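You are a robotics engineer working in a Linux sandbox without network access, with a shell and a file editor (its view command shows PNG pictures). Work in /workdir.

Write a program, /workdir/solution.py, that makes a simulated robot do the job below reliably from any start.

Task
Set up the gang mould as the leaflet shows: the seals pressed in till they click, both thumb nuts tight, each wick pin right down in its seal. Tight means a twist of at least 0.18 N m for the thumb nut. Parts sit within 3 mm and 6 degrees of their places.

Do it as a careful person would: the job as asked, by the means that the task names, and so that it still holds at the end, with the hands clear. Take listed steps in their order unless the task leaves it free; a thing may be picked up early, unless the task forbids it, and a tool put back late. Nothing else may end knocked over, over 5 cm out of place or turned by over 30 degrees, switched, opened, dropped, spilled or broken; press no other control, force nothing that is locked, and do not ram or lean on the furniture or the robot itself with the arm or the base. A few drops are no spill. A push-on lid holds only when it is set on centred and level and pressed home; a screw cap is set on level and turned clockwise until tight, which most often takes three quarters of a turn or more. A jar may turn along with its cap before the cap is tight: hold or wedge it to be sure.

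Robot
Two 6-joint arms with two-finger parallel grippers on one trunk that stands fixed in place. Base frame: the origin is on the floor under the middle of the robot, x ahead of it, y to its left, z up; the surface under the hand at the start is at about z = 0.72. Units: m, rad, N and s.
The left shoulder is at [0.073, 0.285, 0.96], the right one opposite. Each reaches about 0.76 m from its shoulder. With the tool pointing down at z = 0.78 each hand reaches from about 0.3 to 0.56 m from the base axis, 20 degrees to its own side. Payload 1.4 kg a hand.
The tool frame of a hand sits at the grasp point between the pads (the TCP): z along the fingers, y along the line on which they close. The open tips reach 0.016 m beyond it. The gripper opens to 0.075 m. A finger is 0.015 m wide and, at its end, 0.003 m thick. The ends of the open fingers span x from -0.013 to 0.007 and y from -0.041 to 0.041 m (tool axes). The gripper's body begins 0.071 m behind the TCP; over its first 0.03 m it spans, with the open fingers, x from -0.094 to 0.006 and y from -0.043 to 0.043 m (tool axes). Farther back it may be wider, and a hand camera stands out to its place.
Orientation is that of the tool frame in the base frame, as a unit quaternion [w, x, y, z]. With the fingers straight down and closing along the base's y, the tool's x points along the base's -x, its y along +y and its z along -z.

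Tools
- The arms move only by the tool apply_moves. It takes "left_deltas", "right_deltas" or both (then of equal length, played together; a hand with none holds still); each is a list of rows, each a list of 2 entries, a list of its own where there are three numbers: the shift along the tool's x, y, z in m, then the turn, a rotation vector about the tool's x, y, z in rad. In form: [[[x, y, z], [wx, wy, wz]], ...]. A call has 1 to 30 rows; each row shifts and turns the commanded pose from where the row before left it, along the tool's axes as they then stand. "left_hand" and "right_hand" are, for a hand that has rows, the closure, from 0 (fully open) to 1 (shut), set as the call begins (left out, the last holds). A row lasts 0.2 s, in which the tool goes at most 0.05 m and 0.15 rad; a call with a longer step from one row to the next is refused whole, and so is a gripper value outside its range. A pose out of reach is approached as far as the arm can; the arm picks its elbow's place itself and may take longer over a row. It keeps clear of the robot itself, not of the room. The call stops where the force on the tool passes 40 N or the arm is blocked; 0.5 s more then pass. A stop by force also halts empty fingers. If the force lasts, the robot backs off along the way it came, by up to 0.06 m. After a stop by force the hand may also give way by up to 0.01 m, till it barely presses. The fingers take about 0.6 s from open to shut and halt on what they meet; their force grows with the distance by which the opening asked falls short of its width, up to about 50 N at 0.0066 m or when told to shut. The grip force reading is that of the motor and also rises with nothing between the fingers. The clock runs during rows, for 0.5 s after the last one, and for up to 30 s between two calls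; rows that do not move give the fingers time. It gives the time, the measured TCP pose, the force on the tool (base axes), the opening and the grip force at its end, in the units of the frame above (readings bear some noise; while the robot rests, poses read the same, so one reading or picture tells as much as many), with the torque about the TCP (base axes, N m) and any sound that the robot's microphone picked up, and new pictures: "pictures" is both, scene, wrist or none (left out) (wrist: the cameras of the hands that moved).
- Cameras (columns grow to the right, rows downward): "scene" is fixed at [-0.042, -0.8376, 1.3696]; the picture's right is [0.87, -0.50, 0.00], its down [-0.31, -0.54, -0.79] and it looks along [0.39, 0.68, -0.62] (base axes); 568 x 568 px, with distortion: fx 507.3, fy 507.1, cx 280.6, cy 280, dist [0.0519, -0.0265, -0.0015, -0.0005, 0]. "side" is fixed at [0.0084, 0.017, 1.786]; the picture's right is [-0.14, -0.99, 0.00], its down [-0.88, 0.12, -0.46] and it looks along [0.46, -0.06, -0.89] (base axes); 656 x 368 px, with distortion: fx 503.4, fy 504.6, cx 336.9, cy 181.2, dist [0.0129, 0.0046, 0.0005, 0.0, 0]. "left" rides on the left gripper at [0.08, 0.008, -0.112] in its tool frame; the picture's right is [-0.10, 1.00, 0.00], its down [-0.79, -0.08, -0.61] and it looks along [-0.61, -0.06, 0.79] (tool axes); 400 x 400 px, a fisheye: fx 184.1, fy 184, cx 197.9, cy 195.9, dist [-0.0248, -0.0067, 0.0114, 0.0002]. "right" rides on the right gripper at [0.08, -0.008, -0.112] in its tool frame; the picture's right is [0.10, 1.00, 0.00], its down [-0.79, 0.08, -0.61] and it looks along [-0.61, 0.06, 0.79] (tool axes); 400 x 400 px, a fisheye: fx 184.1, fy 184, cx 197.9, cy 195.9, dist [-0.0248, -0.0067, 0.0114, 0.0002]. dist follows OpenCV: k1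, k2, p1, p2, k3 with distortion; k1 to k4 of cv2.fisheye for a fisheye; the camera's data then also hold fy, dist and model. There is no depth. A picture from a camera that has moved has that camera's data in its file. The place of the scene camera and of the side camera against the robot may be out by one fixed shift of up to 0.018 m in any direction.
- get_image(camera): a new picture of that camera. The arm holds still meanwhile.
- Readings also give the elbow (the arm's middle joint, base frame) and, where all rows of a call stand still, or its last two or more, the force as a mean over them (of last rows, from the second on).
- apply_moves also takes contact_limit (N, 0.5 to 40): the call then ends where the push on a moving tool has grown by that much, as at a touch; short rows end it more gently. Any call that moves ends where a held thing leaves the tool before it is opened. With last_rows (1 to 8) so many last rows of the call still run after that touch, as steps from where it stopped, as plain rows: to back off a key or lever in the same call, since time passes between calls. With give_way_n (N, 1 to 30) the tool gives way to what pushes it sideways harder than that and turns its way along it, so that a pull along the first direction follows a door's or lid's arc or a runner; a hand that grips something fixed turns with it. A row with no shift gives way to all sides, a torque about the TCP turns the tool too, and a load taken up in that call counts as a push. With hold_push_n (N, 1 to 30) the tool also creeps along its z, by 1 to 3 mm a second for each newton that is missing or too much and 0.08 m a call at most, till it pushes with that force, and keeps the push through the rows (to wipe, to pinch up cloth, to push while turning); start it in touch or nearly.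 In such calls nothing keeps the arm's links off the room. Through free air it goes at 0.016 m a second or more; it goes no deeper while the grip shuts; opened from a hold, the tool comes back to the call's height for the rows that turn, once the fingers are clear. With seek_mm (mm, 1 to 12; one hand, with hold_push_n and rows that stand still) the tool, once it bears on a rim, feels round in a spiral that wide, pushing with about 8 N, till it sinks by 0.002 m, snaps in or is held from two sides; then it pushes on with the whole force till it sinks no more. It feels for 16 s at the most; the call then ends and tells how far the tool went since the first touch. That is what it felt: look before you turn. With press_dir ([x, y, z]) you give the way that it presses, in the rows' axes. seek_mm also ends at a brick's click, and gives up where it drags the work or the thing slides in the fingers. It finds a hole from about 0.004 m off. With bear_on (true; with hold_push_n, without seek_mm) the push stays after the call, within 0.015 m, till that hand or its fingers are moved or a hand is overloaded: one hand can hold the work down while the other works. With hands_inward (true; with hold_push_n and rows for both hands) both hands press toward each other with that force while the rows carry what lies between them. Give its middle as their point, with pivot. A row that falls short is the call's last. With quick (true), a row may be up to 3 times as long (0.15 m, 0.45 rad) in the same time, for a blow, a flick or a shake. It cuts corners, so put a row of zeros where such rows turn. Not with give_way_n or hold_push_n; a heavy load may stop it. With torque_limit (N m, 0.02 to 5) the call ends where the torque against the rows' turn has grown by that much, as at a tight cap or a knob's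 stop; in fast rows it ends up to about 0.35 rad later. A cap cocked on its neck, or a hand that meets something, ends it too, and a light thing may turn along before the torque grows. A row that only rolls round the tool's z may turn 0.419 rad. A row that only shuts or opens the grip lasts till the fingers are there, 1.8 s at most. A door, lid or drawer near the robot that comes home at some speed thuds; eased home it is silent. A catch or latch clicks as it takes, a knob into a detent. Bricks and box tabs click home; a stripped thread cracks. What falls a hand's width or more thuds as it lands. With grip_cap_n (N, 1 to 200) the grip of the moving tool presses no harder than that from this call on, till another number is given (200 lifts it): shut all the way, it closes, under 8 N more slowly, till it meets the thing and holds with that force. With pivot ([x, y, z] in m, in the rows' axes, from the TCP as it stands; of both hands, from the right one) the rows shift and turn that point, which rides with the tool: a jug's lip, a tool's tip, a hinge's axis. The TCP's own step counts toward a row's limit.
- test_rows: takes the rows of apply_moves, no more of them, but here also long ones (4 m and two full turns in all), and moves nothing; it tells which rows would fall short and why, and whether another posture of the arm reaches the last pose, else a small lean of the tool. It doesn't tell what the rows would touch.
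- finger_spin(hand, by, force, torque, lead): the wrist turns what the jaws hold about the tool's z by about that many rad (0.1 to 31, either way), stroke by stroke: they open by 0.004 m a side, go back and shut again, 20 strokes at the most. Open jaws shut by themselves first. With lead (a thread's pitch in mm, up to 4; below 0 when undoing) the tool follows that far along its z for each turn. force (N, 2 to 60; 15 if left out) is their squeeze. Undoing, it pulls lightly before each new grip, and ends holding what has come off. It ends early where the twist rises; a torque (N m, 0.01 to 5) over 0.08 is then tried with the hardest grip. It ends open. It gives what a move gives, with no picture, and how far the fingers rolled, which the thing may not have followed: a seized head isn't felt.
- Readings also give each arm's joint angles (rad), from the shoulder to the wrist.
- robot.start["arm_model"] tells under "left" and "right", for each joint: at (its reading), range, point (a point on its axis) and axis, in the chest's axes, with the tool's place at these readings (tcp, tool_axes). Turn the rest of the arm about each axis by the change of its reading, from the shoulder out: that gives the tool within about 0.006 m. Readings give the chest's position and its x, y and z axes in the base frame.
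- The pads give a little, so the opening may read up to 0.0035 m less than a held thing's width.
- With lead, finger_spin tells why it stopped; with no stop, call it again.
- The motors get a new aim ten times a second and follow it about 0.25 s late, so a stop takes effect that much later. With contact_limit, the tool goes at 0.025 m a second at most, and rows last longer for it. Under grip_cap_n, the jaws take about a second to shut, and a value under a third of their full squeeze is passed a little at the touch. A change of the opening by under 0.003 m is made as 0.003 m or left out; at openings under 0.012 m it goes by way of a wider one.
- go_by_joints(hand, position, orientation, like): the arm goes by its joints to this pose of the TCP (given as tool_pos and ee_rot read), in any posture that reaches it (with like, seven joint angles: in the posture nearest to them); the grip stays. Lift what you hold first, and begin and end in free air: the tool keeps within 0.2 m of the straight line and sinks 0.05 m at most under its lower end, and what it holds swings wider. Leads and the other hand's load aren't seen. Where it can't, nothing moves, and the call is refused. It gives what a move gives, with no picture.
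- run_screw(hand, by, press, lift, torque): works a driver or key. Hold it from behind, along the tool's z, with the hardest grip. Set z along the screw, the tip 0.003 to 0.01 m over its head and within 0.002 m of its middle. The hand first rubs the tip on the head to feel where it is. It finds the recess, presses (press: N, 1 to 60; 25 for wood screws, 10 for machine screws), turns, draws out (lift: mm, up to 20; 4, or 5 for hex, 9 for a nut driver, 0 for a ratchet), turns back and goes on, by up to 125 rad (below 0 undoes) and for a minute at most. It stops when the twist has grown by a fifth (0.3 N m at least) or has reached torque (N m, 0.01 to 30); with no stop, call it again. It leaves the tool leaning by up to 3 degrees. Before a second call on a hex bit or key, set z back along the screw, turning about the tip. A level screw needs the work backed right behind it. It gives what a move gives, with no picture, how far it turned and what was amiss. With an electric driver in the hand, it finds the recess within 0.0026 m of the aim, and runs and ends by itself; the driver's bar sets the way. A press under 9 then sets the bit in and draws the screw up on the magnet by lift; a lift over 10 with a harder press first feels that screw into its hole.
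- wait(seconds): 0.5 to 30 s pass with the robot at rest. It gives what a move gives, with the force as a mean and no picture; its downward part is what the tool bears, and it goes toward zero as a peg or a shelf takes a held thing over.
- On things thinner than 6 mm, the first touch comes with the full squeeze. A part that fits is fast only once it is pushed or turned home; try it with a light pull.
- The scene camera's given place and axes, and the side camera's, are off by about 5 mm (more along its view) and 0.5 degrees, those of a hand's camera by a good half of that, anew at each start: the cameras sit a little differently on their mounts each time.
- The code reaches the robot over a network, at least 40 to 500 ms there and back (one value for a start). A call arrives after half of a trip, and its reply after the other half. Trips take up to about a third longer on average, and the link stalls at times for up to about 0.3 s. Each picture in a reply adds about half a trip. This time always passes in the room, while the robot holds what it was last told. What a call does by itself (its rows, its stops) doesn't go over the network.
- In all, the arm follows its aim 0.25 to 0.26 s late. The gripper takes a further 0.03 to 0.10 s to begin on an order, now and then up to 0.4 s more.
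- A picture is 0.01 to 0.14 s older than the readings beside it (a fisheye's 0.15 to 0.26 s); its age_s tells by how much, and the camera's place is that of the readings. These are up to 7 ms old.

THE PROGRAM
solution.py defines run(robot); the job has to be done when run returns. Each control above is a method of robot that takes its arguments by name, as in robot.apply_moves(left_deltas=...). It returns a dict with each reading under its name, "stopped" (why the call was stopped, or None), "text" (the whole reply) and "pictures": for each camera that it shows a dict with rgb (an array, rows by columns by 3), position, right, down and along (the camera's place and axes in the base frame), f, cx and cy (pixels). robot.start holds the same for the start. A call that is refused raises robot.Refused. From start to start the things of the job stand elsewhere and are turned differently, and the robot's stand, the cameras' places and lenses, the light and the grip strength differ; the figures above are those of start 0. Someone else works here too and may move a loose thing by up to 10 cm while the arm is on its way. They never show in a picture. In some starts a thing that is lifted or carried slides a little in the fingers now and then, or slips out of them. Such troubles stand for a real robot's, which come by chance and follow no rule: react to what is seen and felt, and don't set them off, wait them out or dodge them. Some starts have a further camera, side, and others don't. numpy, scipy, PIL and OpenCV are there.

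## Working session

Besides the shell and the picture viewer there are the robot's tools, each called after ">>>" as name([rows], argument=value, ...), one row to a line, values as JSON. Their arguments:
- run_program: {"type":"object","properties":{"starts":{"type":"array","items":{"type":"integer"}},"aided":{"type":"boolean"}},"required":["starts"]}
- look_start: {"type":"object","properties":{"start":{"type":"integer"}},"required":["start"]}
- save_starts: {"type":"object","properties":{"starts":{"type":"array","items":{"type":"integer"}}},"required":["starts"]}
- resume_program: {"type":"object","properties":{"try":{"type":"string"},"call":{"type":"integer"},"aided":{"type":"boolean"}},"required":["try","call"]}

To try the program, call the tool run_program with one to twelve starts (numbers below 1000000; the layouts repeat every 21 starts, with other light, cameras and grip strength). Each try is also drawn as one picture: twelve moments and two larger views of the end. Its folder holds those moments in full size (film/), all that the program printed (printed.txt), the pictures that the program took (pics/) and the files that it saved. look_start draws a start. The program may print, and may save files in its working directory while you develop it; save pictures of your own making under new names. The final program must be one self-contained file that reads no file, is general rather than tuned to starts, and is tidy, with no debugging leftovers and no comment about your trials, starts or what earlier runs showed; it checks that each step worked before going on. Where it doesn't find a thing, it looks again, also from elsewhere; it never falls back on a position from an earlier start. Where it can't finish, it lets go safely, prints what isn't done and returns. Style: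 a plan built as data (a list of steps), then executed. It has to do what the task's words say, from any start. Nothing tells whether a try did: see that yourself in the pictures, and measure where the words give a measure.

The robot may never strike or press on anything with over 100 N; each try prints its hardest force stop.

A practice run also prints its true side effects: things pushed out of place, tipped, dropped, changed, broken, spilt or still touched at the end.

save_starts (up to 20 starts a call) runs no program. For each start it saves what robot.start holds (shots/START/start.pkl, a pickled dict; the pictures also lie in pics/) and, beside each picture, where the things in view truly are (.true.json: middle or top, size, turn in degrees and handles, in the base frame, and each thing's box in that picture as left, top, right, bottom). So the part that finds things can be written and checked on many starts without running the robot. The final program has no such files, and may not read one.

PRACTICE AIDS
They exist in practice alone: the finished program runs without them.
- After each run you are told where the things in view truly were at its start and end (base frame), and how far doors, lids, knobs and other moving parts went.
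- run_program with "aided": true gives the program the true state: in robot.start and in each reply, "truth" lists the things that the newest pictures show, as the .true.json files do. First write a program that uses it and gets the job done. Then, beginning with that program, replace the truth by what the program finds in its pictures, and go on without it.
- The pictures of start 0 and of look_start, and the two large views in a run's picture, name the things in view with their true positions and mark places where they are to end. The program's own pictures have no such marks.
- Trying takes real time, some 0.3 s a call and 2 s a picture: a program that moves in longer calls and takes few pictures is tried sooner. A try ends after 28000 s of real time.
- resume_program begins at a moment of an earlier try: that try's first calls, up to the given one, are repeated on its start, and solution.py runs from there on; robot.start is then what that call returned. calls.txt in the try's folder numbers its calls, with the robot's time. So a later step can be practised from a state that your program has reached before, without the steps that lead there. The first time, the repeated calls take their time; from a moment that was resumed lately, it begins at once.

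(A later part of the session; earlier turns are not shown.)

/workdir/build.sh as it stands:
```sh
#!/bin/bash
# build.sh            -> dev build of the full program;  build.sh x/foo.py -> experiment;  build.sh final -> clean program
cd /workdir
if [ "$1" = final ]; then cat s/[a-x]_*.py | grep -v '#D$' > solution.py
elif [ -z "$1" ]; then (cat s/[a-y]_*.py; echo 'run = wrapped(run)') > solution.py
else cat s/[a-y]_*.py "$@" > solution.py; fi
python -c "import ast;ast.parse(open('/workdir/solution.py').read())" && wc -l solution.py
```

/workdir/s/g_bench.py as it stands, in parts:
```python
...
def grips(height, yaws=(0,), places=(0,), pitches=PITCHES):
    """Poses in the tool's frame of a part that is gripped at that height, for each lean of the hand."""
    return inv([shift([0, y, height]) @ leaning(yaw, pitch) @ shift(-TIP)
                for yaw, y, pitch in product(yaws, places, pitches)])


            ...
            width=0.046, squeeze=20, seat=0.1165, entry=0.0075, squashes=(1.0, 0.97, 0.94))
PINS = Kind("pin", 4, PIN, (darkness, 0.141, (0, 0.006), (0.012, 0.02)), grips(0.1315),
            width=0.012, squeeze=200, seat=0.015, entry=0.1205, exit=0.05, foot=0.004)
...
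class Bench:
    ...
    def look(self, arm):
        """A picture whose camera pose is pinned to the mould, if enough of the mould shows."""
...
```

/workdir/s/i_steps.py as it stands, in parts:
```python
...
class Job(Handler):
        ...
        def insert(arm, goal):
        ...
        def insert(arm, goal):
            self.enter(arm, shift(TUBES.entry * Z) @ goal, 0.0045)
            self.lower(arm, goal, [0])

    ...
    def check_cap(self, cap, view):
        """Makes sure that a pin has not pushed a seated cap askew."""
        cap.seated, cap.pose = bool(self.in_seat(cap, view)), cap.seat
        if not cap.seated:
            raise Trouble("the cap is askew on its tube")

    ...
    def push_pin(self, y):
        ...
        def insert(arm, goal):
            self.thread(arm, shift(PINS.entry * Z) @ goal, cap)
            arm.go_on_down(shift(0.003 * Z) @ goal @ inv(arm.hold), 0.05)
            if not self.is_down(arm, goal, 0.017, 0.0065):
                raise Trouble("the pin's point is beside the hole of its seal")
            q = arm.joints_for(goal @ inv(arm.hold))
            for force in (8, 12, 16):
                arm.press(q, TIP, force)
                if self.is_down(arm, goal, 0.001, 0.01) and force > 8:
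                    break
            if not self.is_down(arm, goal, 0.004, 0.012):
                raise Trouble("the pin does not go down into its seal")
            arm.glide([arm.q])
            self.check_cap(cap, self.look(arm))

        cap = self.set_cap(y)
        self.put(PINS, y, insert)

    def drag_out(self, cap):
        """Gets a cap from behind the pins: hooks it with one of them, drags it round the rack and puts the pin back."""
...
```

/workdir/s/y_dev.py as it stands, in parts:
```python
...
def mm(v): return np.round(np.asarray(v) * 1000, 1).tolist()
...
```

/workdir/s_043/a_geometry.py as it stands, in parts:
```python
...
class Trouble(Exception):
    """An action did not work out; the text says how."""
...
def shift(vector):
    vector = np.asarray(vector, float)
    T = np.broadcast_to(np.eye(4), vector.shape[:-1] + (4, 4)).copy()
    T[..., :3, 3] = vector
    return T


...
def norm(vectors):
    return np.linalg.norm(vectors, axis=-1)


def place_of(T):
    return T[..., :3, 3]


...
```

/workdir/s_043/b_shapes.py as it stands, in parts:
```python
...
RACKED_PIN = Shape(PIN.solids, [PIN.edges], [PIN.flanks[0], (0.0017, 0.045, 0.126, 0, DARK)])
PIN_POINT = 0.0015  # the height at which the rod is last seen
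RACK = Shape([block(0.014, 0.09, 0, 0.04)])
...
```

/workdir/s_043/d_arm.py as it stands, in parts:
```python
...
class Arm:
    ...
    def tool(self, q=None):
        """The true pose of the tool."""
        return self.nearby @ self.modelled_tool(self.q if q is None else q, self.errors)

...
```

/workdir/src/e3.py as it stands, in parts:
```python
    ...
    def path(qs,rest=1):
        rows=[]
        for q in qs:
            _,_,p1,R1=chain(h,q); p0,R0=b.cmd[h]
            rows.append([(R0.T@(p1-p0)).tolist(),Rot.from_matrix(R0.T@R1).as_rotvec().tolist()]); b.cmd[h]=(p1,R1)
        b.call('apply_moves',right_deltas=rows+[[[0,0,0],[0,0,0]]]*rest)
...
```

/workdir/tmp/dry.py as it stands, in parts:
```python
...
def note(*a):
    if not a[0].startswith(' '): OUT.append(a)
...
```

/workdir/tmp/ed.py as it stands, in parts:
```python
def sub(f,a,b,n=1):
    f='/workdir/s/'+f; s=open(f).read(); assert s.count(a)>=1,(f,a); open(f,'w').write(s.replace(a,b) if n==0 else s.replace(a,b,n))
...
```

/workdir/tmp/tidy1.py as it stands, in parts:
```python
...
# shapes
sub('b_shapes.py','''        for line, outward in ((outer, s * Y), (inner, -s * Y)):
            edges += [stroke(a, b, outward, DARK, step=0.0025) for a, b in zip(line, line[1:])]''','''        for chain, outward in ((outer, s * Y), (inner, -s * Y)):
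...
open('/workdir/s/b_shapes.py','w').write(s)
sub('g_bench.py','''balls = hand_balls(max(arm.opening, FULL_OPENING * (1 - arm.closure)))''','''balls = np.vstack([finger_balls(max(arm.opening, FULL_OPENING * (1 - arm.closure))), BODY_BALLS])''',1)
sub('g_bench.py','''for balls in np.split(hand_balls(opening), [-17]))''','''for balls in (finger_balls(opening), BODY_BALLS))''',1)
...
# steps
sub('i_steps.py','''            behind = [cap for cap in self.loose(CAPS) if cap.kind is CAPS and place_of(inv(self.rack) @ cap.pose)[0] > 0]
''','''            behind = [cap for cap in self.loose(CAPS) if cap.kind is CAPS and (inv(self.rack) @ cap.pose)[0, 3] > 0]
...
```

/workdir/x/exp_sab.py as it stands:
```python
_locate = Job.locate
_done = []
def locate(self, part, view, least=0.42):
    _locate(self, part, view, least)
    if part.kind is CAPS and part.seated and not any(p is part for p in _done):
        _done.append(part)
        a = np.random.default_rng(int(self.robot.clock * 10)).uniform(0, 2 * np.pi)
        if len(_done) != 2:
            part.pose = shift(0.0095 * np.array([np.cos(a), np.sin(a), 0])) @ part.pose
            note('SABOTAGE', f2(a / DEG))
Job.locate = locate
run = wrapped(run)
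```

```bash
cd /workdir && python - <<'EOF'
import sys; sys.path.insert(0,'tmp')
from ed import *
sub('i_steps.py','''            self.check_cap(cap, self.look(arm))
''','''            self.check_cap(cap, self.look(arm))
            head = place_of((arm.tool() @ arm.hold - goal) @ shift(PIN_HEAD * Z))
            note('  head', mm(head))  #D
            if max(norm(head[:2]), head[2]) > 0.0045:
                raise Trouble("the pin is not right down in the middle of its cap")
''')
sub('b_shapes.py','''PIN_POINT = ''','''PIN_HEAD = 0.1315  # the height at which it is gripped
PIN_POINT = ''')
sub('g_bench.py','grips(0.1315)','grips(PIN_HEAD)')
EOF
sed -i 's/if len(_done) != 2:/if len(_done) in (1, 4):/' x/exp_sab.py; ./build.sh && (python tmp/dry.py 0 | cut -c1-300 & python tmp/dry.py 9 | cut -c1-400; wait) ; ./build.sh x/exp_sab.py; cp -r s s_046; sed -n '/def check_cap/,/def drag_out/p' s/i_steps.py | grep -v '#D'
```

```text
2348 solution.py
0 838 31 sR0.3/5 sR0.5/20 sL0.6/20 sL0.5/0 tR0.1/5 tL1.1/30 tL0.7/25 tL0.9/30 pR0.3/5 nR0.1/5 nR1.1/30 cR0.6/20 cR0.4/10 cR0.3/10 cR1.2/10 pR1.2/30 pR0.9/25 pR0.7/25 pR0.7/25
9 891 36 sR0.2/5 sL0.6/20 sL0.5/15 sL0.4/0 tR1.0/30 tL0.7/25 tL0.5/20 tL1.7/40 pR0.5/15 nR0.1/5 nR1.4/35 cL0.5/15 cR0.6/20 cR0.7/10 ('drag', [1.21, 35.0, 0.0, -10.0], [560.0, -312.0, 724.0], [[76.0, -19.0, 0.0], [55.0, -140.0, 0.0], [-45.0, -150.0, 0.0]]) cR0.3/10 pR1.6/35 pR1.1/30 pR0.8/25 pR0.7/25
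2359 solution.py
    def check_cap(self, cap, view):
        """Makes sure that a pin has not pushed a seated cap askew."""
        cap.seated, cap.pose = bool(self.in_seat(cap, view)), cap.seat
        if not cap.seated:
            raise Trouble("the cap is askew on its tube")

    def gauge_pin(self, arm):
        """Holds the pin over bare table, in front of the rack if it can, to see where its point is."""
        yaw = yaw_of(arm.tool() @ arm.hold)
        for spot in [*carry(self.rack, GAUGE_SPOTS), *(carry(spot, 0.05 * Z) for spot in self.free_spots())]:
            poses = standing(*spot, YAWS)
            costs = self.rate(arm, arm.hold[None], poses, 0, PINS.width, self.obstacles(arm.part))[0]
            if costs.min() < np.inf:
                self.travel(arm, poses[(costs + 0.3 * abs(YAWS - yaw)).argmin()] @ inv(arm.hold))
                if self.measure_hold(arm, with_point=True):
                    return
        raise Trouble("the pin's point is not seen")

    def thread(self, arm, mouth, cap=None):
        """Gets the held pin's point into a cap's hub, or else into a hole of the rack; returns where it went in."""
        for nudges in PIN_NUDGES:
            self.gauge_pin(arm)
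            view = self.hover(arm, mouth)
            if cap and cap.seated:
                self.check_cap(cap, view)
            if cap:
                self.locate(cap, view)
                mouth = standing(*carry(cap.pose, HUB_TOP * Z), yaw_of(mouth))
            for aim in (mouth if cap else find_hole(view, mouth)) @ nudges:
                self.peck(arm, aim, 0.012)
                if self.is_down(arm, aim, -0.008, 0.006):
                    return aim
                arm.wiggle(arm.joints_for(shift(-0.006 * Z) @ aim @ inv(arm.hold)), TIP, 2.0, 0.9)
                if self.is_down(arm, aim, -0.008, 0.0085):
                    return aim
                if self.offset(arm, aim)[2] < -0.006:  # it has slid off to one side, or turned in the fingers
                    break
            arm.come_down(shift(2 * HOVER * Z) @ mouth @ inv(arm.hold))
        raise Trouble("the pin's point does not go into its hole")

    def rack_pin(self, arm):
        """Stands the held pin in the hole of the rack that it came from."""
        pin = arm.part
        for _ in range(3):
            mouth = self.thread(arm, standing(*place_of(pin.home)[:2], TABLE + RACK_TOP, yaw_of(pin.home)))
            foot = shift((PINS.foot - RACK_TOP) * Z) @ mouth
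            arm.go_on_down(foot @ inv(arm.hold), 0.04)
            if self.is_down(arm, foot, 0.01, 0.008):
                self.let_go(arm)
                pin.pose = standing(*place_of(pin.home))
                return
            self.lift(arm)
        raise Trouble("the pin does not go down into the rack")

    def push_pin(self, y):
        """Threads a pin through its cap and presses it right down into the seal."""
        def insert(arm, goal):
            self.thread(arm, shift(PINS.entry * Z) @ goal, cap)
            arm.go_on_down(shift(0.003 * Z) @ goal @ inv(arm.hold), 0.05)
            if not self.is_down(arm, goal, 0.017, 0.0065):
                raise Trouble("the pin's point is beside the hole of its seal")
            q = arm.joints_for(goal @ inv(arm.hold))
            for force in (8, 12, 16):
                arm.press(q, TIP, force)
                if self.is_down(arm, goal, 0.001, 0.01) and force > 8:
                    break
            if not self.is_down(arm, goal, 0.004, 0.012):
                raise Trouble("the pin does not go down into its seal")
            arm.glide([arm.q])
            self.check_cap(cap, self.look(arm))
            head = place_of((arm.tool() @ arm.hold - goal) @ shift(PIN_HEAD * Z))
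            if max(norm(head[:2]), head[2]) > 0.0045:
                raise Trouble("the pin is not right down in the middle of its cap")

        cap = self.set_cap(y)
        self.put(PINS, y, insert)

    def drag_out(self, cap):
```

>>> run_program(starts=[210,212,222,223,224,225,227,228,229,231,237,240])

```text
start 210: the program ran to its end; ended at 1455 s after 698 calls; force stops 0; side effects: none; picture: runs/046_start210/film.png
truly, at the start (base frame, m): mould tube middle [0.263, -0.019, 0.772], turned -95.0 degrees; centring cap middle [0.556, -0.224, 0.729], turned -9.0 degrees; wick pin middle [0.559, -0.316, 0.797], turned -90.0 degrees; mould tube middle [0.464, 0.217, 0.772], turned 19.0 degrees; centring cap middle [0.341, -0.332, 0.729], turned 80.0 degrees; wick pin middle [0.559, -0.362, 0.797], turned -90.0 degrees; mould tube middle [0.627, 0.21, 0.772], turned 52.0 degrees; centring cap middle [0.418, -0.318, 0.729], turned -104.0 degrees; wick pin middle [0.56, -0.407, 0.797], turned -90.0 degrees; mould tube middle [0.516, 0.334, 0.772], turned 174.0 degrees; centring cap middle [0.355, -0.55, 0.729], turned 24.0 degrees; wick pin middle [0.561, -0.454, 0.797], turned -90.0 degrees; clamp plate middle [0.34, -0.085, 0.736], turned -90.0 degrees; tip seal middle [0.292, 0.127, 0.729], turned -106.0 degrees; tip seal middle [0.298, 0.261, 0.729], turned -115.0 degrees; tip seal middle [0.376, 0.136, 0.729], turned -97.0 degrees
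truly, at the end (base frame, m): mould tube middle [0.475, -0.167, 0.792], turned -129.0 degrees; centring cap middle [0.474, -0.167, 0.846], turned -99.0 degrees; wick pin middle [0.474, -0.005, 0.808], turned -72.0 degrees; mould tube middle [0.475, -0.112, 0.792], turned -22.0 degrees; centring cap middle [0.473, -0.059, 0.846], turned 174.0 degrees; wick pin middle [0.474, -0.059, 0.808], turned -72.0 degrees; mould tube middle [0.474, -0.005, 0.792], turned -14.0 degrees; centring cap middle [0.474, -0.113, 0.846], turned -29.0 degrees; wick pin middle [0.474, -0.113, 0.808], turned -63.0 degrees; mould tube middle [0.474, -0.059, 0.792], turned 114.0 degrees; centring cap middle [0.473, -0.005, 0.846], turned 106.0 degrees; wick pin middle [0.474, -0.167, 0.808], turned -24.0 degrees; clamp plate middle [0.475, -0.086, 0.82], turned -90.0 degrees; tip seal middle [0.475, -0.166, 0.741], turned -106.0 degrees; tip seal middle [0.475, -0.058, 0.741], turned -94.0 degrees; tip seal middle [0.475, -0.112, 0.741], turned -126.0 degrees
Could not yet stand tube 4 on its seal: the left arm stopped: stopped in row 4 (left hand): the held thing left the tool; the commanded pose is now the measured one.
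Could not yet push wick pin 1 down into its seal: the pin is not right down in the middle of its cap.
Could not yet push wick pin 4 down into its seal: the pin's point is beside the hole of its seal.
The mould is set up.

start 212: the program ran to its end; ended at 1327 s after 646 calls; force stops 0; side effects: none; picture: runs/046_start212/film.png
truly, at the start (base frame, m): mould tube middle [0.487, 0.451, 0.772], turned -102.0 degrees; centring cap middle [0.321, -0.049, 0.729], turned 83.0 degrees; wick pin middle [0.609, -0.216, 0.797], turned -90.0 degrees; mould tube middle [0.622, 0.249, 0.772], turned 61.0 degrees; centring cap middle [0.387, -0.374, 0.729], turned 105.0 degrees; wick pin middle [0.609, -0.262, 0.797], turned -90.0 degrees; mould tube middle [0.34, 0.42, 0.772], turned -29.0 degrees; centring cap middle [0.382, -0.197, 0.729], turned -160.0 degrees; wick pin middle [0.61, -0.307, 0.797], turned -90.0 degrees; mould tube middle [0.63, 0.389, 0.772], turned -48.0 degrees; centring cap middle [0.536, -0.41, 0.729], turned -87.0 degrees; wick pin middle [0.611, -0.354, 0.797], turned -90.0 degrees; clamp plate middle [0.39, 0.015, 0.736], turned -90.0 degrees; tip seal middle [0.32, 0.188, 0.729], turned -23.0 degrees; tip seal middle [0.328, 0.274, 0.729], turned -129.0 degrees; tip seal middle [0.524, 0.249, 0.729], turned -99.0 degrees
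truly, at the end (base frame, m): mould tube middle [0.524, -0.066, 0.792], turned 177.0 degrees; centring cap middle [0.526, 0.096, 0.846], turned 101.0 degrees; wick pin middle [0.523, -0.066, 0.808], turned -72.0 degrees; mould tube middle [0.525, 0.042, 0.792], turned 19.0 degrees; centring cap middle [0.524, -0.013, 0.846], turned 173.0 degrees; wick pin middle [0.524, -0.012, 0.808], turned -63.0 degrees; mould tube middle [0.525, -0.012, 0.792], turned -121.0 degrees; centring cap middle [0.525, 0.042, 0.846], turned -142.0 degrees; wick pin middle [0.525, 0.041, 0.808], turned -73.0 degrees; mould tube middle [0.524, 0.096, 0.792], turned -110.0 degrees; centring cap middle [0.523, -0.066, 0.846], turned -3.0 degrees; wick pin middle [0.526, 0.096, 0.808], turned -76.0 degrees; clamp plate middle [0.525, 0.015, 0.82], turned -90.0 degrees; tip seal middle [0.525, -0.012, 0.741], turned -53.0 degrees; tip seal middle [0.525, 0.096, 0.741], turned 109.0 degrees; tip seal middle [0.525, 0.042, 0.741], turned -122.0 degrees
Could not yet push wick pin 1 down into its seal: the pin does not go down into its seal.
The mould is set up.

start 222: the program ran to its end; ended at 1543 s after 745 calls; force stops 0; side effects: none; picture: runs/046_start222/film.png
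truly, at the start (base frame, m): mould tube middle [0.49, 0.143, 0.772], turned -176.0 degrees; centring cap middle [0.255, -0.188, 0.729], turned -30.0 degrees; wick pin middle [0.559, -0.316, 0.797], turned -90.0 degrees; mould tube middle [0.615, 0.328, 0.772], turned -62.0 degrees; centring cap middle [0.314, -0.308, 0.729], turned 128.0 degrees; wick pin middle [0.559, -0.362, 0.797], turned -90.0 degrees; mould tube middle [0.485, 0.241, 0.772], turned 143.0 degrees; centring cap middle [0.666, -0.521, 0.729], turned 34.0 degrees; wick pin middle [0.56, -0.407, 0.797], turned -90.0 degrees; mould tube middle [0.526, 0.333, 0.772], turned 155.0 degrees; centring cap middle [0.368, -0.397, 0.729], turned 52.0 degrees; wick pin middle [0.561, -0.454, 0.797], turned -90.0 degrees; clamp plate middle [0.34, -0.085, 0.736], turned -90.0 degrees; tip seal middle [0.326, 0.151, 0.729], turned -97.0 degrees; tip seal middle [0.329, 0.299, 0.729], turned 43.0 degrees; tip seal middle [0.396, 0.145, 0.729], turned -89.0 degrees
truly, at the end (base frame, m): mould tube middle [0.474, -0.166, 0.792], turned 150.0 degrees; centring cap middle [0.475, -0.112, 0.846], turned -19.0 degrees; wick pin middle [0.474, -0.005, 0.808], turned -73.0 degrees; mould tube middle [0.474, -0.004, 0.792], turned -123.0 degrees; centring cap middle [0.474, -0.058, 0.846], turned -124.0 degrees; wick pin middle [0.474, -0.058, 0.808], turned -74.0 degrees; mould tube middle [0.475, -0.112, 0.792], turned 108.0 degrees; centring cap middle [0.473, -0.165, 0.846], turned 90.0 degrees; wick pin middle [0.475, -0.112, 0.808], turned -65.0 degrees; mould tube middle [0.475, -0.058, 0.792], turned 142.0 degrees; centring cap middle [0.473, -0.005, 0.846], turned 117.0 degrees; wick pin middle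 [0.473, -0.166, 0.808], turned -27.0 degrees; clamp plate middle [0.474, -0.085, 0.82], turned -90.0 degrees; tip seal middle [0.475, -0.166, 0.741], turned -5.0 degrees; tip seal middle [0.475, -0.004, 0.741], turned -101.0 degrees; tip seal middle [0.475, -0.112, 0.741], turned -128.0 degrees
Could not yet stand tube 3 on its seal: the left arm stopped: stopped in row 5 (left hand): the held thing left the tool; the commanded pose is now the measured one.
Could not yet push wick pin 1 down into its seal: the pin's point is beside the hole of its seal.
Could not yet push wick pin 4 down into its seal: the pin does not go down into its seal.
The mould is set up.

start 223: the program ran to its end; ended at 1549 s after 716 calls; force stops 0; side effects: none; picture: runs/046_start223/film.png
truly, at the start (base frame, m): mould tube middle [0.511, 0.379, 0.772], turned 105.0 degrees; centring cap middle [0.354, -0.362, 0.729], turned -85.0 degrees; wick pin middle [0.609, -0.216, 0.797], turned -90.0 degrees; mould tube middle [0.344, 0.39, 0.772], turned 64.0 degrees; centring cap middle [0.312, -0.142, 0.729], turned -107.0 degrees; wick pin middle [0.609, -0.262, 0.797], turned -90.0 degrees; mould tube middle [0.508, 0.456, 0.772], turned 83.0 degrees; centring cap middle [0.656, -0.439, 0.729], turned -62.0 degrees; wick pin middle [0.61, -0.307, 0.797], turned -90.0 degrees; mould tube middle [0.586, 0.289, 0.772], turned 105.0 degrees; centring cap middle [0.546, -0.319, 0.729], turned 61.0 degrees; wick pin middle [0.611, -0.354, 0.797], turned -90.0 degrees; clamp plate middle [0.39, 0.015, 0.736], turned -90.0 degrees; tip seal middle [0.379, 0.289, 0.729], turned -107.0 degrees; tip seal middle [0.31, 0.231, 0.729], turned 169.0 degrees; tip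 seal middle [0.488, 0.241, 0.729], turned -53.0 degrees
truly, at the end (base frame, m): mould tube middle [0.525, -0.012, 0.792], turned 37.0 degrees; centring cap middle [0.525, -0.013, 0.846], turned 7.0 degrees; wick pin middle [0.524, -0.066, 0.808], turned -93.0 degrees; mould tube middle [0.525, 0.096, 0.792], turned -15.0 degrees; centring cap middle [0.525, 0.096, 0.846], turned -84.0 degrees; wick pin middle [0.524, 0.042, 0.808], turned -54.0 degrees; mould tube middle [0.525, 0.042, 0.792], turned 15.0 degrees; centring cap middle [0.524, -0.067, 0.846], turned 2.0 degrees; wick pin middle [0.525, -0.013, 0.808], turned -53.0 degrees; mould tube middle [0.525, -0.066, 0.792], turned 67.0 degrees; centring cap middle [0.524, 0.042, 0.846], turned 114.0 degrees; wick pin middle [0.525, 0.096, 0.808], turned -42.0 degrees; clamp plate middle [0.525, 0.015, 0.82], turned -90.0 degrees; tip seal middle [0.525, -0.012, 0.741], turned -155.0 degrees; tip seal middle [0.525, 0.042, 0.741], turned -163.0 degrees; tip seal middle [0.525, -0.066, 0.741], turned -115.0 degrees
Could not yet press seal 4 in till it clicks: the seal is not where it was.
Could not yet push wick pin 4 down into its seal: the pin's point is beside the hole of its seal.
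The mould is set up.

start 224: the program ran to its end; ended at 1644 s after 760 calls; force stops 0; side effects: none; picture: runs/046_start224/film.png
truly, at the start (base frame, m): mould tube middle [0.715, 0.287, 0.772], turned -177.0 degrees; centring cap middle [0.453, -0.224, 0.729], turned -115.0 degrees; wick pin middle [0.609, -0.216, 0.797], turned -90.0 degrees; mould tube middle [0.531, 0.415, 0.772], turned -49.0 degrees; centring cap middle [0.369, -0.256, 0.729], turned -126.0 degrees; wick pin middle [0.609, -0.262, 0.797], turned -90.0 degrees; mould tube middle [0.59, 0.248, 0.772], turned 101.0 degrees; centring cap middle [0.305, 0.005, 0.729], turned -145.0 degrees; wick pin middle [0.61, -0.307, 0.797], turned -90.0 degrees; mould tube middle [0.541, 0.341, 0.772], turned -178.0 degrees; centring cap middle [0.706, -0.286, 0.729], turned 140.0 degrees; wick pin middle [0.611, -0.354, 0.797], turned -90.0 degrees; clamp plate middle [0.39, 0.015, 0.736], turned -90.0 degrees; tip seal middle [0.38, 0.25, 0.729], turned -82.0 degrees; tip seal middle [0.401, 0.416, 0.729], turned 170.0 degrees; tip seal middle [0.464, 0.231, 0.729], turned -62.0 degrees
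truly, at the end (base frame, m): mould tube middle [0.524, 0.096, 0.792], turned 153.0 degrees; centring cap middle [0.524, 0.042, 0.846], turned -77.0 degrees; wick pin middle [0.524, -0.066, 0.808], turned -72.0 degrees; mould tube middle [0.524, -0.066, 0.792], turned -99.0 degrees; centring cap middle [0.525, -0.012, 0.846], turned -117.0 degrees; wick pin middle [0.524, 0.042, 0.808], turned -73.0 degrees; mould tube middle [0.524, 0.042, 0.792], turned 61.0 degrees; centring cap middle [0.524, 0.097, 0.846], turned -117.0 degrees; wick pin middle [0.525, -0.012, 0.808], turned -73.0 degrees; mould tube middle [0.524, -0.012, 0.792], turned 142.0 degrees; centring cap middle [0.523, -0.066, 0.846], turned -155.0 degrees; wick pin middle [0.524, 0.097, 0.808], turned -21.0 degrees; clamp plate middle [0.524, 0.015, 0.82], turned -90.0 degrees; tip seal middle [0.525, 0.042, 0.741], turned -105.0 degrees; tip seal middle [0.525, -0.012, 0.741], turned 120.0 degrees; tip seal middle [0.525, 0.096, 0.741], turned 25.0 degrees
Could not yet press seal 4 in till it clicks: the seal is not where it was.
Could not yet push wick pin 1 down into its seal: the pin is not right down in the middle of its cap.
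The mould is set up.

start 225: the program ran to its end; ended at 1591 s after 798 calls; force stops 0; side effects: none; picture: runs/046_start225/film.png
truly, at the start (base frame, m): mould tube middle [0.565, 0.242, 0.772], turned 1.0 degrees; centring cap middle [0.348, -0.251, 0.729], turned 6.0 degrees; wick pin middle [0.609, -0.266, 0.797], turned -90.0 degrees; mould tube middle [0.537, 0.335, 0.772], turned 179.0 degrees; centring cap middle [0.366, -0.406, 0.729], turned -6.0 degrees; wick pin middle [0.609, -0.312, 0.797], turned -90.0 degrees; mould tube middle [0.45, 0.42, 0.772], turned 128.0 degrees; centring cap middle [0.319, -0.107, 0.729], turned -173.0 degrees; wick pin middle [0.61, -0.357, 0.797], turned -90.0 degrees; mould tube middle [0.61, 0.326, 0.772], turned 47.0 degrees; centring cap middle [0.452, -0.328, 0.729], turned 87.0 degrees; wick pin middle [0.611, -0.404, 0.797], turned -90.0 degrees; clamp plate middle [0.39, -0.035, 0.736], turned -90.0 degrees; tip seal middle [0.317, 0.161, 0.729], turned -77.0 degrees; tip seal middle [0.33, 0.283, 0.729], turned -3.0 degrees; tip seal middle [0.537, 0.17, 0.729], turned -25.0 degrees
truly, at the end (base frame, m): mould tube middle [0.525, -0.009, 0.792], turned -38.0 degrees; centring cap middle [0.525, -0.117, 0.846], turned 162.0 degrees; wick pin middle [0.524, 0.045, 0.808], turned -83.0 degrees; mould tube middle [0.525, -0.062, 0.792], turned 126.0 degrees; centring cap middle [0.526, -0.062, 0.846], turned 71.0 degrees; wick pin middle [0.524, -0.009, 0.808], turned -80.0 degrees; mould tube middle [0.525, -0.117, 0.792], turned 65.0 degrees; centring cap middle [0.524, 0.045, 0.846], turned -132.0 degrees; wick pin middle [0.526, -0.062, 0.808], turned -59.0 degrees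; mould tube middle [0.525, 0.046, 0.792], turned -10.0 degrees; centring cap middle [0.524, -0.009, 0.846], turned 142.0 degrees; wick pin middle [0.525, -0.117, 0.808], turned -29.0 degrees; clamp plate middle [0.525, -0.035, 0.82], turned -90.0 degrees; tip seal middle [0.525, -0.116, 0.741], turned -78.0 degrees; tip seal middle [0.525, -0.008, 0.741], turned 15.0 degrees; tip seal middle [0.525, 0.046, 0.741], turned -68.0 degrees
Could not yet lay the clamp plate over the tubes: the right arm stopped: stopped in row 6 (right hand): the held thing left the tool; the commanded pose is now the measured one.
Could not yet push wick pin 1 down into its seal: the pin's point is beside the hole of its seal.
Could not yet push wick pin 4 down into its seal: the pin is not right down in the middle of its cap.
Could not yet push wick pin 4 down into its seal: the cap is askew on its tube.
The mould is set up.

start 227: the program ran to its end; ended at 1578 s after 698 calls; force stops 0; side effects: none; picture: runs/046_start227/film.png
truly, at the start (base frame, m): mould tube middle [0.538, 0.187, 0.772], turned -33.0 degrees; centring cap middle [0.401, -0.24, 0.729], turned 159.0 degrees; wick pin middle [0.609, -0.266, 0.797], turned -90.0 degrees; mould tube middle [0.464, 0.36, 0.772], turned 112.0 degrees; centring cap middle [0.342, -0.451, 0.729], turned -94.0 degrees; wick pin middle [0.609, -0.312, 0.797], turned -90.0 degrees; mould tube middle [0.663, 0.26, 0.772], turned -6.0 degrees; centring cap middle [0.718, -0.297, 0.729], turned -77.0 degrees; wick pin middle [0.61, -0.357, 0.797], turned -90.0 degrees; mould tube middle [0.546, 0.281, 0.772], turned -4.0 degrees; centring cap middle [0.557, -0.465, 0.729], turned -77.0 degrees; wick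 pin middle [0.611, -0.404, 0.797], turned -90.0 degrees; clamp plate middle [0.39, -0.035, 0.736], turned -90.0 degrees; tip seal middle [0.327, 0.217, 0.729], turned 119.0 degrees; tip seal middle [0.337, 0.322, 0.729], turned -108.0 degrees; tip seal middle [0.425, 0.184, 0.729], turned -92.0 degrees
truly, at the end (base frame, m): mould tube middle [0.524, -0.008, 0.792], turned -63.0 degrees; centring cap middle [0.526, 0.046, 0.846], turned -176.0 degrees; wick pin middle [0.525, -0.008, 0.808], turned -79.0 degrees; mould tube middle [0.525, -0.116, 0.792], turned 61.0 degrees; centring cap middle [0.525, -0.008, 0.846], turned 5.0 degrees; wick pin middle [0.526, 0.046, 0.808], turned -81.0 degrees; mould tube middle [0.524, 0.045, 0.792], turned -55.0 degrees; centring cap middle [0.524, -0.116, 0.846], turned -19.0 degrees; wick pin middle [0.525, -0.062, 0.808], turned -69.0 degrees; mould tube middle [0.524, -0.062, 0.792], turned -44.0 degrees; centring cap middle [0.525, -0.062, 0.846], turned 5.0 degrees; wick pin middle [0.524, -0.116, 0.808], turned -89.0 degrees; clamp plate middle [0.524, -0.035, 0.82], turned -90.0 degrees; tip seal middle [0.525, -0.008, 0.741], turned 136.0 degrees; tip seal middle [0.525, 0.046, 0.741], turned 151.0 degrees; tip seal middle [0.525, -0.116, 0.741], turned -135.0 degrees
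Could not yet push wick pin 1 down into its seal: the pin's point is beside the hole of its seal.
Could not yet push wick pin 4 down into its seal: the pin's point is beside the hole of its seal.
The mould is set up.

start 228: the program ran to its end; ended at 1684 s after 696 calls; force stops 0; side effects: none; picture: runs/046_start228/film.png
truly, at the start (base frame, m): mould tube middle [0.518, 0.136, 0.772], turned -96.0 degrees; centring cap middle [0.29, -0.345, 0.729], turned -64.0 degrees; wick pin middle [0.559, -0.316, 0.797], turned -90.0 degrees; mould tube middle [0.502, 0.264, 0.772], turned -109.0 degrees; centring cap middle [0.473, -0.474, 0.729], turned 54.0 degrees; wick pin middle [0.559, -0.362, 0.797], turned -90.0 degrees; mould tube middle [0.467, 0.346, 0.772], turned 3.0 degrees; centring cap middle [0.658, -0.426, 0.729], turned 15.0 degrees; wick pin middle [0.56, -0.407, 0.797], turned -90.0 degrees; mould tube middle [0.676, 0.211, 0.772], turned 68.0 degrees; centring cap middle [0.284, -0.485, 0.729], turned 56.0 degrees; wick pin middle [0.561, -0.454, 0.797], turned -90.0 degrees; clamp plate middle [0.34, -0.085, 0.736], turned -90.0 degrees; tip seal middle [0.295, 0.133, 0.729], turned -106.0 degrees; tip seal middle [0.399, 0.275, 0.729], turned 102.0 degrees; tip seal middle [0.41, 0.135, 0.729], turned -90.0 degrees
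truly, at the end (base frame, m): mould tube middle [0.474, -0.166, 0.792], turned -136.0 degrees; centring cap middle [0.473, -0.112, 0.846], turned 64.0 degrees; wick pin middle [0.474, -0.004, 0.808], turned -57.0 degrees; mould tube middle [0.474, -0.058, 0.792], turned -158.0 degrees; centring cap middle [0.473, -0.058, 0.846], turned 172.0 degrees; wick pin middle [0.473, -0.058, 0.808], turned -48.0 degrees; mould tube middle [0.474, -0.112, 0.792], turned -56.0 degrees; centring cap middle [0.473, -0.166, 0.846], turned 44.0 degrees; wick pin middle [0.473, -0.112, 0.808], turned -58.0 degrees; mould tube middle [0.474, -0.004, 0.792], turned 16.0 degrees; centring cap middle [0.473, -0.004, 0.846], turned 159.0 degrees; wick pin middle [0.473, -0.166, 0.808], turned -47.0 degrees; clamp plate middle [0.474, -0.085, 0.82], turned -90.0 degrees; tip seal middle [0.475, -0.058, 0.741], turned -89.0 degrees; tip seal middle [0.475, -0.004, 0.741], turned 42.0 degrees; tip seal middle [0.475, -0.112, 0.741], turned -117.0 degrees
Could not yet press seal 1 in till it clicks: the seal is not where it was.
The mould is set up.

start 229: the program ran to its end; ended at 1573 s after 669 calls; force stops 0; side effects: none; picture: runs/046_start229/film.png
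truly, at the start (base frame, m): mould tube middle [0.297, 0.158, 0.772], turned 76.0 degrees; centring cap middle [0.646, -0.4, 0.729], turned 166.0 degrees; wick pin middle [0.559, -0.366, 0.797], turned -90.0 degrees; mould tube middle [0.509, 0.103, 0.772], turned -60.0 degrees; centring cap middle [0.26, -0.309, 0.729], turned 61.0 degrees; wick pin middle [0.559, -0.412, 0.797], turned -90.0 degrees; mould tube middle [0.617, 0.15, 0.772], turned 51.0 degrees; centring cap middle [0.474, -0.487, 0.729], turned 137.0 degrees; wick pin middle [0.56, -0.457, 0.797], turned -90.0 degrees; mould tube middle [0.444, 0.26, 0.772], turned 129.0 degrees; centring cap middle [0.301, -0.557, 0.729], turned 24.0 degrees; wick pin middle [0.561, -0.504, 0.797], turned -90.0 degrees; clamp plate middle [0.34, -0.135, 0.736], turned -90.0 degrees; tip seal middle [0.267, 0.045, 0.729], turned -85.0 degrees; tip seal middle [0.354, 0.259, 0.729], turned 106.0 degrees; tip seal middle [0.381, 0.09, 0.729], turned -109.0 degrees
truly, at the end (base frame, m): mould tube middle [0.475, -0.216, 0.792], turned 25.0 degrees; centring cap middle [0.474, -0.216, 0.846], turned -95.0 degrees; wick pin middle [0.474, -0.054, 0.808], turned -82.0 degrees; mould tube middle [0.475, -0.162, 0.792], turned -41.0 degrees; centring cap middle [0.474, -0.161, 0.846], turned -34.0 degrees; wick pin middle [0.474, -0.108, 0.808], turned -73.0 degrees; mould tube middle [0.475, -0.054, 0.792], turned 20.0 degrees; centring cap middle [0.474, -0.108, 0.846], turned -65.0 degrees; wick pin middle [0.474, -0.161, 0.808], turned -73.0 degrees; mould tube middle [0.475, -0.108, 0.792], turned 80.0 degrees; centring cap middle [0.474, -0.054, 0.846], turned 110.0 degrees; wick pin middle [0.474, -0.216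, 0.808], turned -63.0 degrees; clamp plate middle [0.474, -0.136, 0.82], turned -90.0 degrees; tip seal middle [0.475, -0.162, 0.741], turned -135.0 degrees; tip seal middle [0.475, -0.108, 0.741], turned 124.0 degrees; tip seal middle [0.475, -0.216, 0.741], turned -107.0 degrees
Could not yet push wick pin 1 down into its seal: the pin's point is beside the hole of its seal.
The mould is set up.

start 231: the program ran to its end; ended at 1427 s after 718 calls; force stops 0; side effects: none; picture: runs/046_start231/film.png
truly, at the start (base frame, m): mould tube middle [0.263, -0.019, 0.772], turned -95.0 degrees; centring cap middle [0.556, -0.224, 0.729], turned -9.0 degrees; wick pin middle [0.559, -0.316, 0.797], turned -90.0 degrees; mould tube middle [0.464, 0.217, 0.772], turned 19.0 degrees; centring cap middle [0.341, -0.332, 0.729], turned 80.0 degrees; wick pin middle [0.559, -0.362, 0.797], turned -90.0 degrees; mould tube middle [0.627, 0.21, 0.772], turned 52.0 degrees; centring cap middle [0.418, -0.318, 0.729], turned -104.0 degrees; wick pin middle [0.56, -0.407, 0.797], turned -90.0 degrees; mould tube middle [0.516, 0.334, 0.772], turned 174.0 degrees; centring cap middle [0.355, -0.55, 0.729], turned 24.0 degrees; wick pin middle [0.561, -0.454, 0.797], turned -90.0 degrees; clamp plate middle [0.34, -0.085, 0.736], turned -90.0 degrees; tip seal middle [0.292, 0.127, 0.729], turned -106.0 degrees; tip seal middle [0.298, 0.261, 0.729], turned -115.0 degrees; tip seal middle [0.376, 0.136, 0.729], turned -97.0 degrees
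truly, at the end (base frame, m): mould tube middle [0.474, -0.166, 0.792], turned -115.0 degrees; centring cap middle [0.474, -0.166, 0.846], turned -95.0 degrees; wick pin middle [0.474, -0.004, 0.808], turned -42.0 degrees; mould tube middle [0.474, -0.112, 0.792], turned -22.0 degrees; centring cap middle [0.473, -0.059, 0.846], turned 169.0 degrees; wick pin middle [0.474, -0.059, 0.808], turned -52.0 degrees; mould tube middle [0.474, -0.004, 0.792], turned 1.0 degrees; centring cap middle [0.474, -0.113, 0.846], turned -23.0 degrees; wick pin middle [0.474, -0.113, 0.808], turned -52.0 degrees; mould tube middle [0.474, -0.058, 0.792], turned 112.0 degrees; centring cap middle [0.474, -0.004, 0.846], turned 103.0 degrees; wick pin middle [0.474, -0.166, 0.808], turned -92.0 degrees; clamp plate middle [0.474, -0.086, 0.82], turned -90.0 degrees; tip seal middle [0.475, -0.166, 0.741], turned -115.0 degrees; tip seal middle [0.475, -0.058, 0.741], turned -92.0 degrees; tip seal middle [0.475, -0.112, 0.741], turned -157.0 degrees
Could not yet press seal 2 in till it clicks: the seal is not where it was.
Could not yet push wick pin 4 down into its seal: the pin does not go down into its seal.
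The mould is set up.

start 237: the program ran to its end; ended at 1414 s after 684 calls; force stops 0; side effects: none; picture: runs/046_start237/film.png
truly, at the start (base frame, m): mould tube middle [0.525, 0.241, 0.772], turned 93.0 degrees; centring cap middle [0.329, -0.359, 0.729], turned -65.0 degrees; wick pin middle [0.559, -0.216, 0.797], turned -90.0 degrees; mould tube middle [0.524, 0.321, 0.772], turned -110.0 degrees; centring cap middle [0.318, -0.236, 0.729], turned 54.0 degrees; wick pin middle [0.559, -0.262, 0.797], turned -90.0 degrees; mould tube middle [0.259, 0.102, 0.772], turned -44.0 degrees; centring cap middle [0.734, -0.274, 0.729], turned 19.0 degrees; wick pin middle [0.56, -0.307, 0.797], turned -90.0 degrees; mould tube middle [0.298, 0.386, 0.772], turned -60.0 degrees; centring cap middle [0.272, -0.042, 0.729], turned 3.0 degrees; wick pin middle [0.561, -0.354, 0.797], turned -90.0 degrees; clamp plate middle [0.34, 0.015, 0.736], turned -90.0 degrees; tip seal middle [0.295, 0.245, 0.729], turned -111.0 degrees; tip seal middle [0.38, 0.368, 0.729], turned -90.0 degrees; tip seal middle [0.369, 0.241, 0.729], turned 173.0 degrees
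truly, at the end (base frame, m): mould tube middle [0.475, 0.041, 0.792], turned 45.0 degrees; centring cap middle [0.476, -0.013, 0.846], turned 38.0 degrees; wick pin middle [0.474, -0.067, 0.808], turned -93.0 degrees; mould tube middle [0.475, -0.013, 0.792], turned -169.0 degrees; centring cap middle [0.474, 0.041, 0.846], turned 45.0 degrees; wick pin middle [0.474, 0.041, 0.808], turned -83.0 degrees; mould tube middle [0.475, -0.067, 0.792], turned -43.0 degrees; centring cap middle [0.474, -0.067, 0.846], turned 107.0 degrees; wick pin middle [0.476, -0.013, 0.808], turned -53.0 degrees; mould tube middle [0.474, 0.096, 0.792], turned -159.0 degrees; centring cap middle [0.475, 0.096, 0.846], turned 35.0 degrees; wick pin middle [0.475, 0.096, 0.808], turned -9.0 degrees; clamp plate middle [0.475, 0.015, 0.82], turned -90.0 degrees; tip seal middle [0.475, 0.096, 0.741], turned -168.0 degrees; tip seal middle [0.475, -0.066, 0.741], turned 176.0 degrees; thumb nut middle [0.475, -0.125, 0.834], turned -87.0 degrees
Could not yet lay the clamp plate over the tubes: the plate sticks on its way down.
Could not yet push wick pin 1 down into its seal: the pin's point is beside the hole of its seal.
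Could not yet push wick pin 4 down into its seal: the pin's point is beside the hole of its seal.
The mould is set up.

start 240: the program ran to its end; ended at 1574 s after 761 calls; force stops 0; side effects: none; picture: runs/046_start240/film.png
truly, at the start (base frame, m): mould tube middle [0.404, 0.394, 0.772], turned 115.0 degrees; centring cap middle [0.636, -0.354, 0.729], turned 35.0 degrees; wick pin middle [0.559, -0.266, 0.797], turned -90.0 degrees; mould tube middle [0.335, 0.217, 0.772], turned -16.0 degrees; centring cap middle [0.486, -0.396, 0.729], turned -82.0 degrees; wick pin middle [0.559, -0.312, 0.797], turned -90.0 degrees; mould tube middle [0.5, 0.3, 0.772], turned -168.0 degrees; centring cap middle [0.263, -0.065, 0.729], turned -88.0 degrees; wick pin middle [0.56, -0.357, 0.797], turned -90.0 degrees; mould tube middle [0.689, 0.257, 0.772], turned 151.0 degrees; centring cap middle [0.402, -0.477, 0.729], turned 43.0 degrees; wick pin middle [0.561, -0.404, 0.797], turned -90.0 degrees; clamp plate middle [0.34, -0.035, 0.736], turned -90.0 degrees; tip seal middle [0.266, 0.09, 0.729], turned -69.0 degrees; tip seal middle [0.306, 0.341, 0.729], turned 119.0 degrees; tip seal middle [0.468, 0.211, 0.729], turned -86.0 degrees
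truly, at the end (base frame, m): mould tube middle [0.474, -0.062, 0.792], turned 58.0 degrees; centring cap middle [0.474, -0.116, 0.846], turned 74.0 degrees; wick pin middle [0.474, -0.008, 0.808], turned -90.0 degrees; mould tube middle [0.474, -0.116, 0.792], turned -55.0 degrees; centring cap middle [0.475, -0.061, 0.846], turned 84.0 degrees; wick pin middle [0.474, 0.046, 0.808], turned -82.0 degrees; mould tube middle [0.474, -0.008, 0.792], turned 135.0 degrees; centring cap middle [0.473, 0.046, 0.846], turned -57.0 degrees; wick pin middle [0.475, -0.061, 0.808], turned -62.0 degrees; mould tube middle [0.475, 0.046, 0.792], turned 93.0 degrees; centring cap middle [0.474, -0.008, 0.846], turned 113.0 degrees; wick pin middle [0.474, -0.116, 0.808], turned -87.0 degrees; clamp plate middle [0.475, -0.035, 0.82], turned -90.0 degrees; tip seal middle [0.475, -0.116, 0.741], turned -86.0 degrees; tip seal middle [0.475, 0.046, 0.741], turned -109.0 degrees; thumb nut middle [0.475, 0.105, 0.834], turned -72.0 degrees
Could not yet push wick pin 1 down into its seal: the pin's point is beside the hole of its seal.
Could not yet push wick pin 4 down into its seal: the pin is not right down in the middle of its cap.
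Could not yet push wick pin 4 down into its seal: the cap is askew on its tube.
The mould is set up.
```

```bash
cd /workdir && ./build.sh final && cp solution.py tmp/final.py && python tmp/lint.py tmp/final.py; wc -l solution.py; grep -n 'note(\|#D\|sys\.' solution.py | head; awk 'length>120' solution.py | wc -l; diff -r s s_046 && echo same
```

```text
2262 solution.py
nodoc __init__ 9
nodoc __init__ 12
unused local redness b
unused local blueness g
unused local brassiness r
nodoc run 13
2262 solution.py
0
same
```

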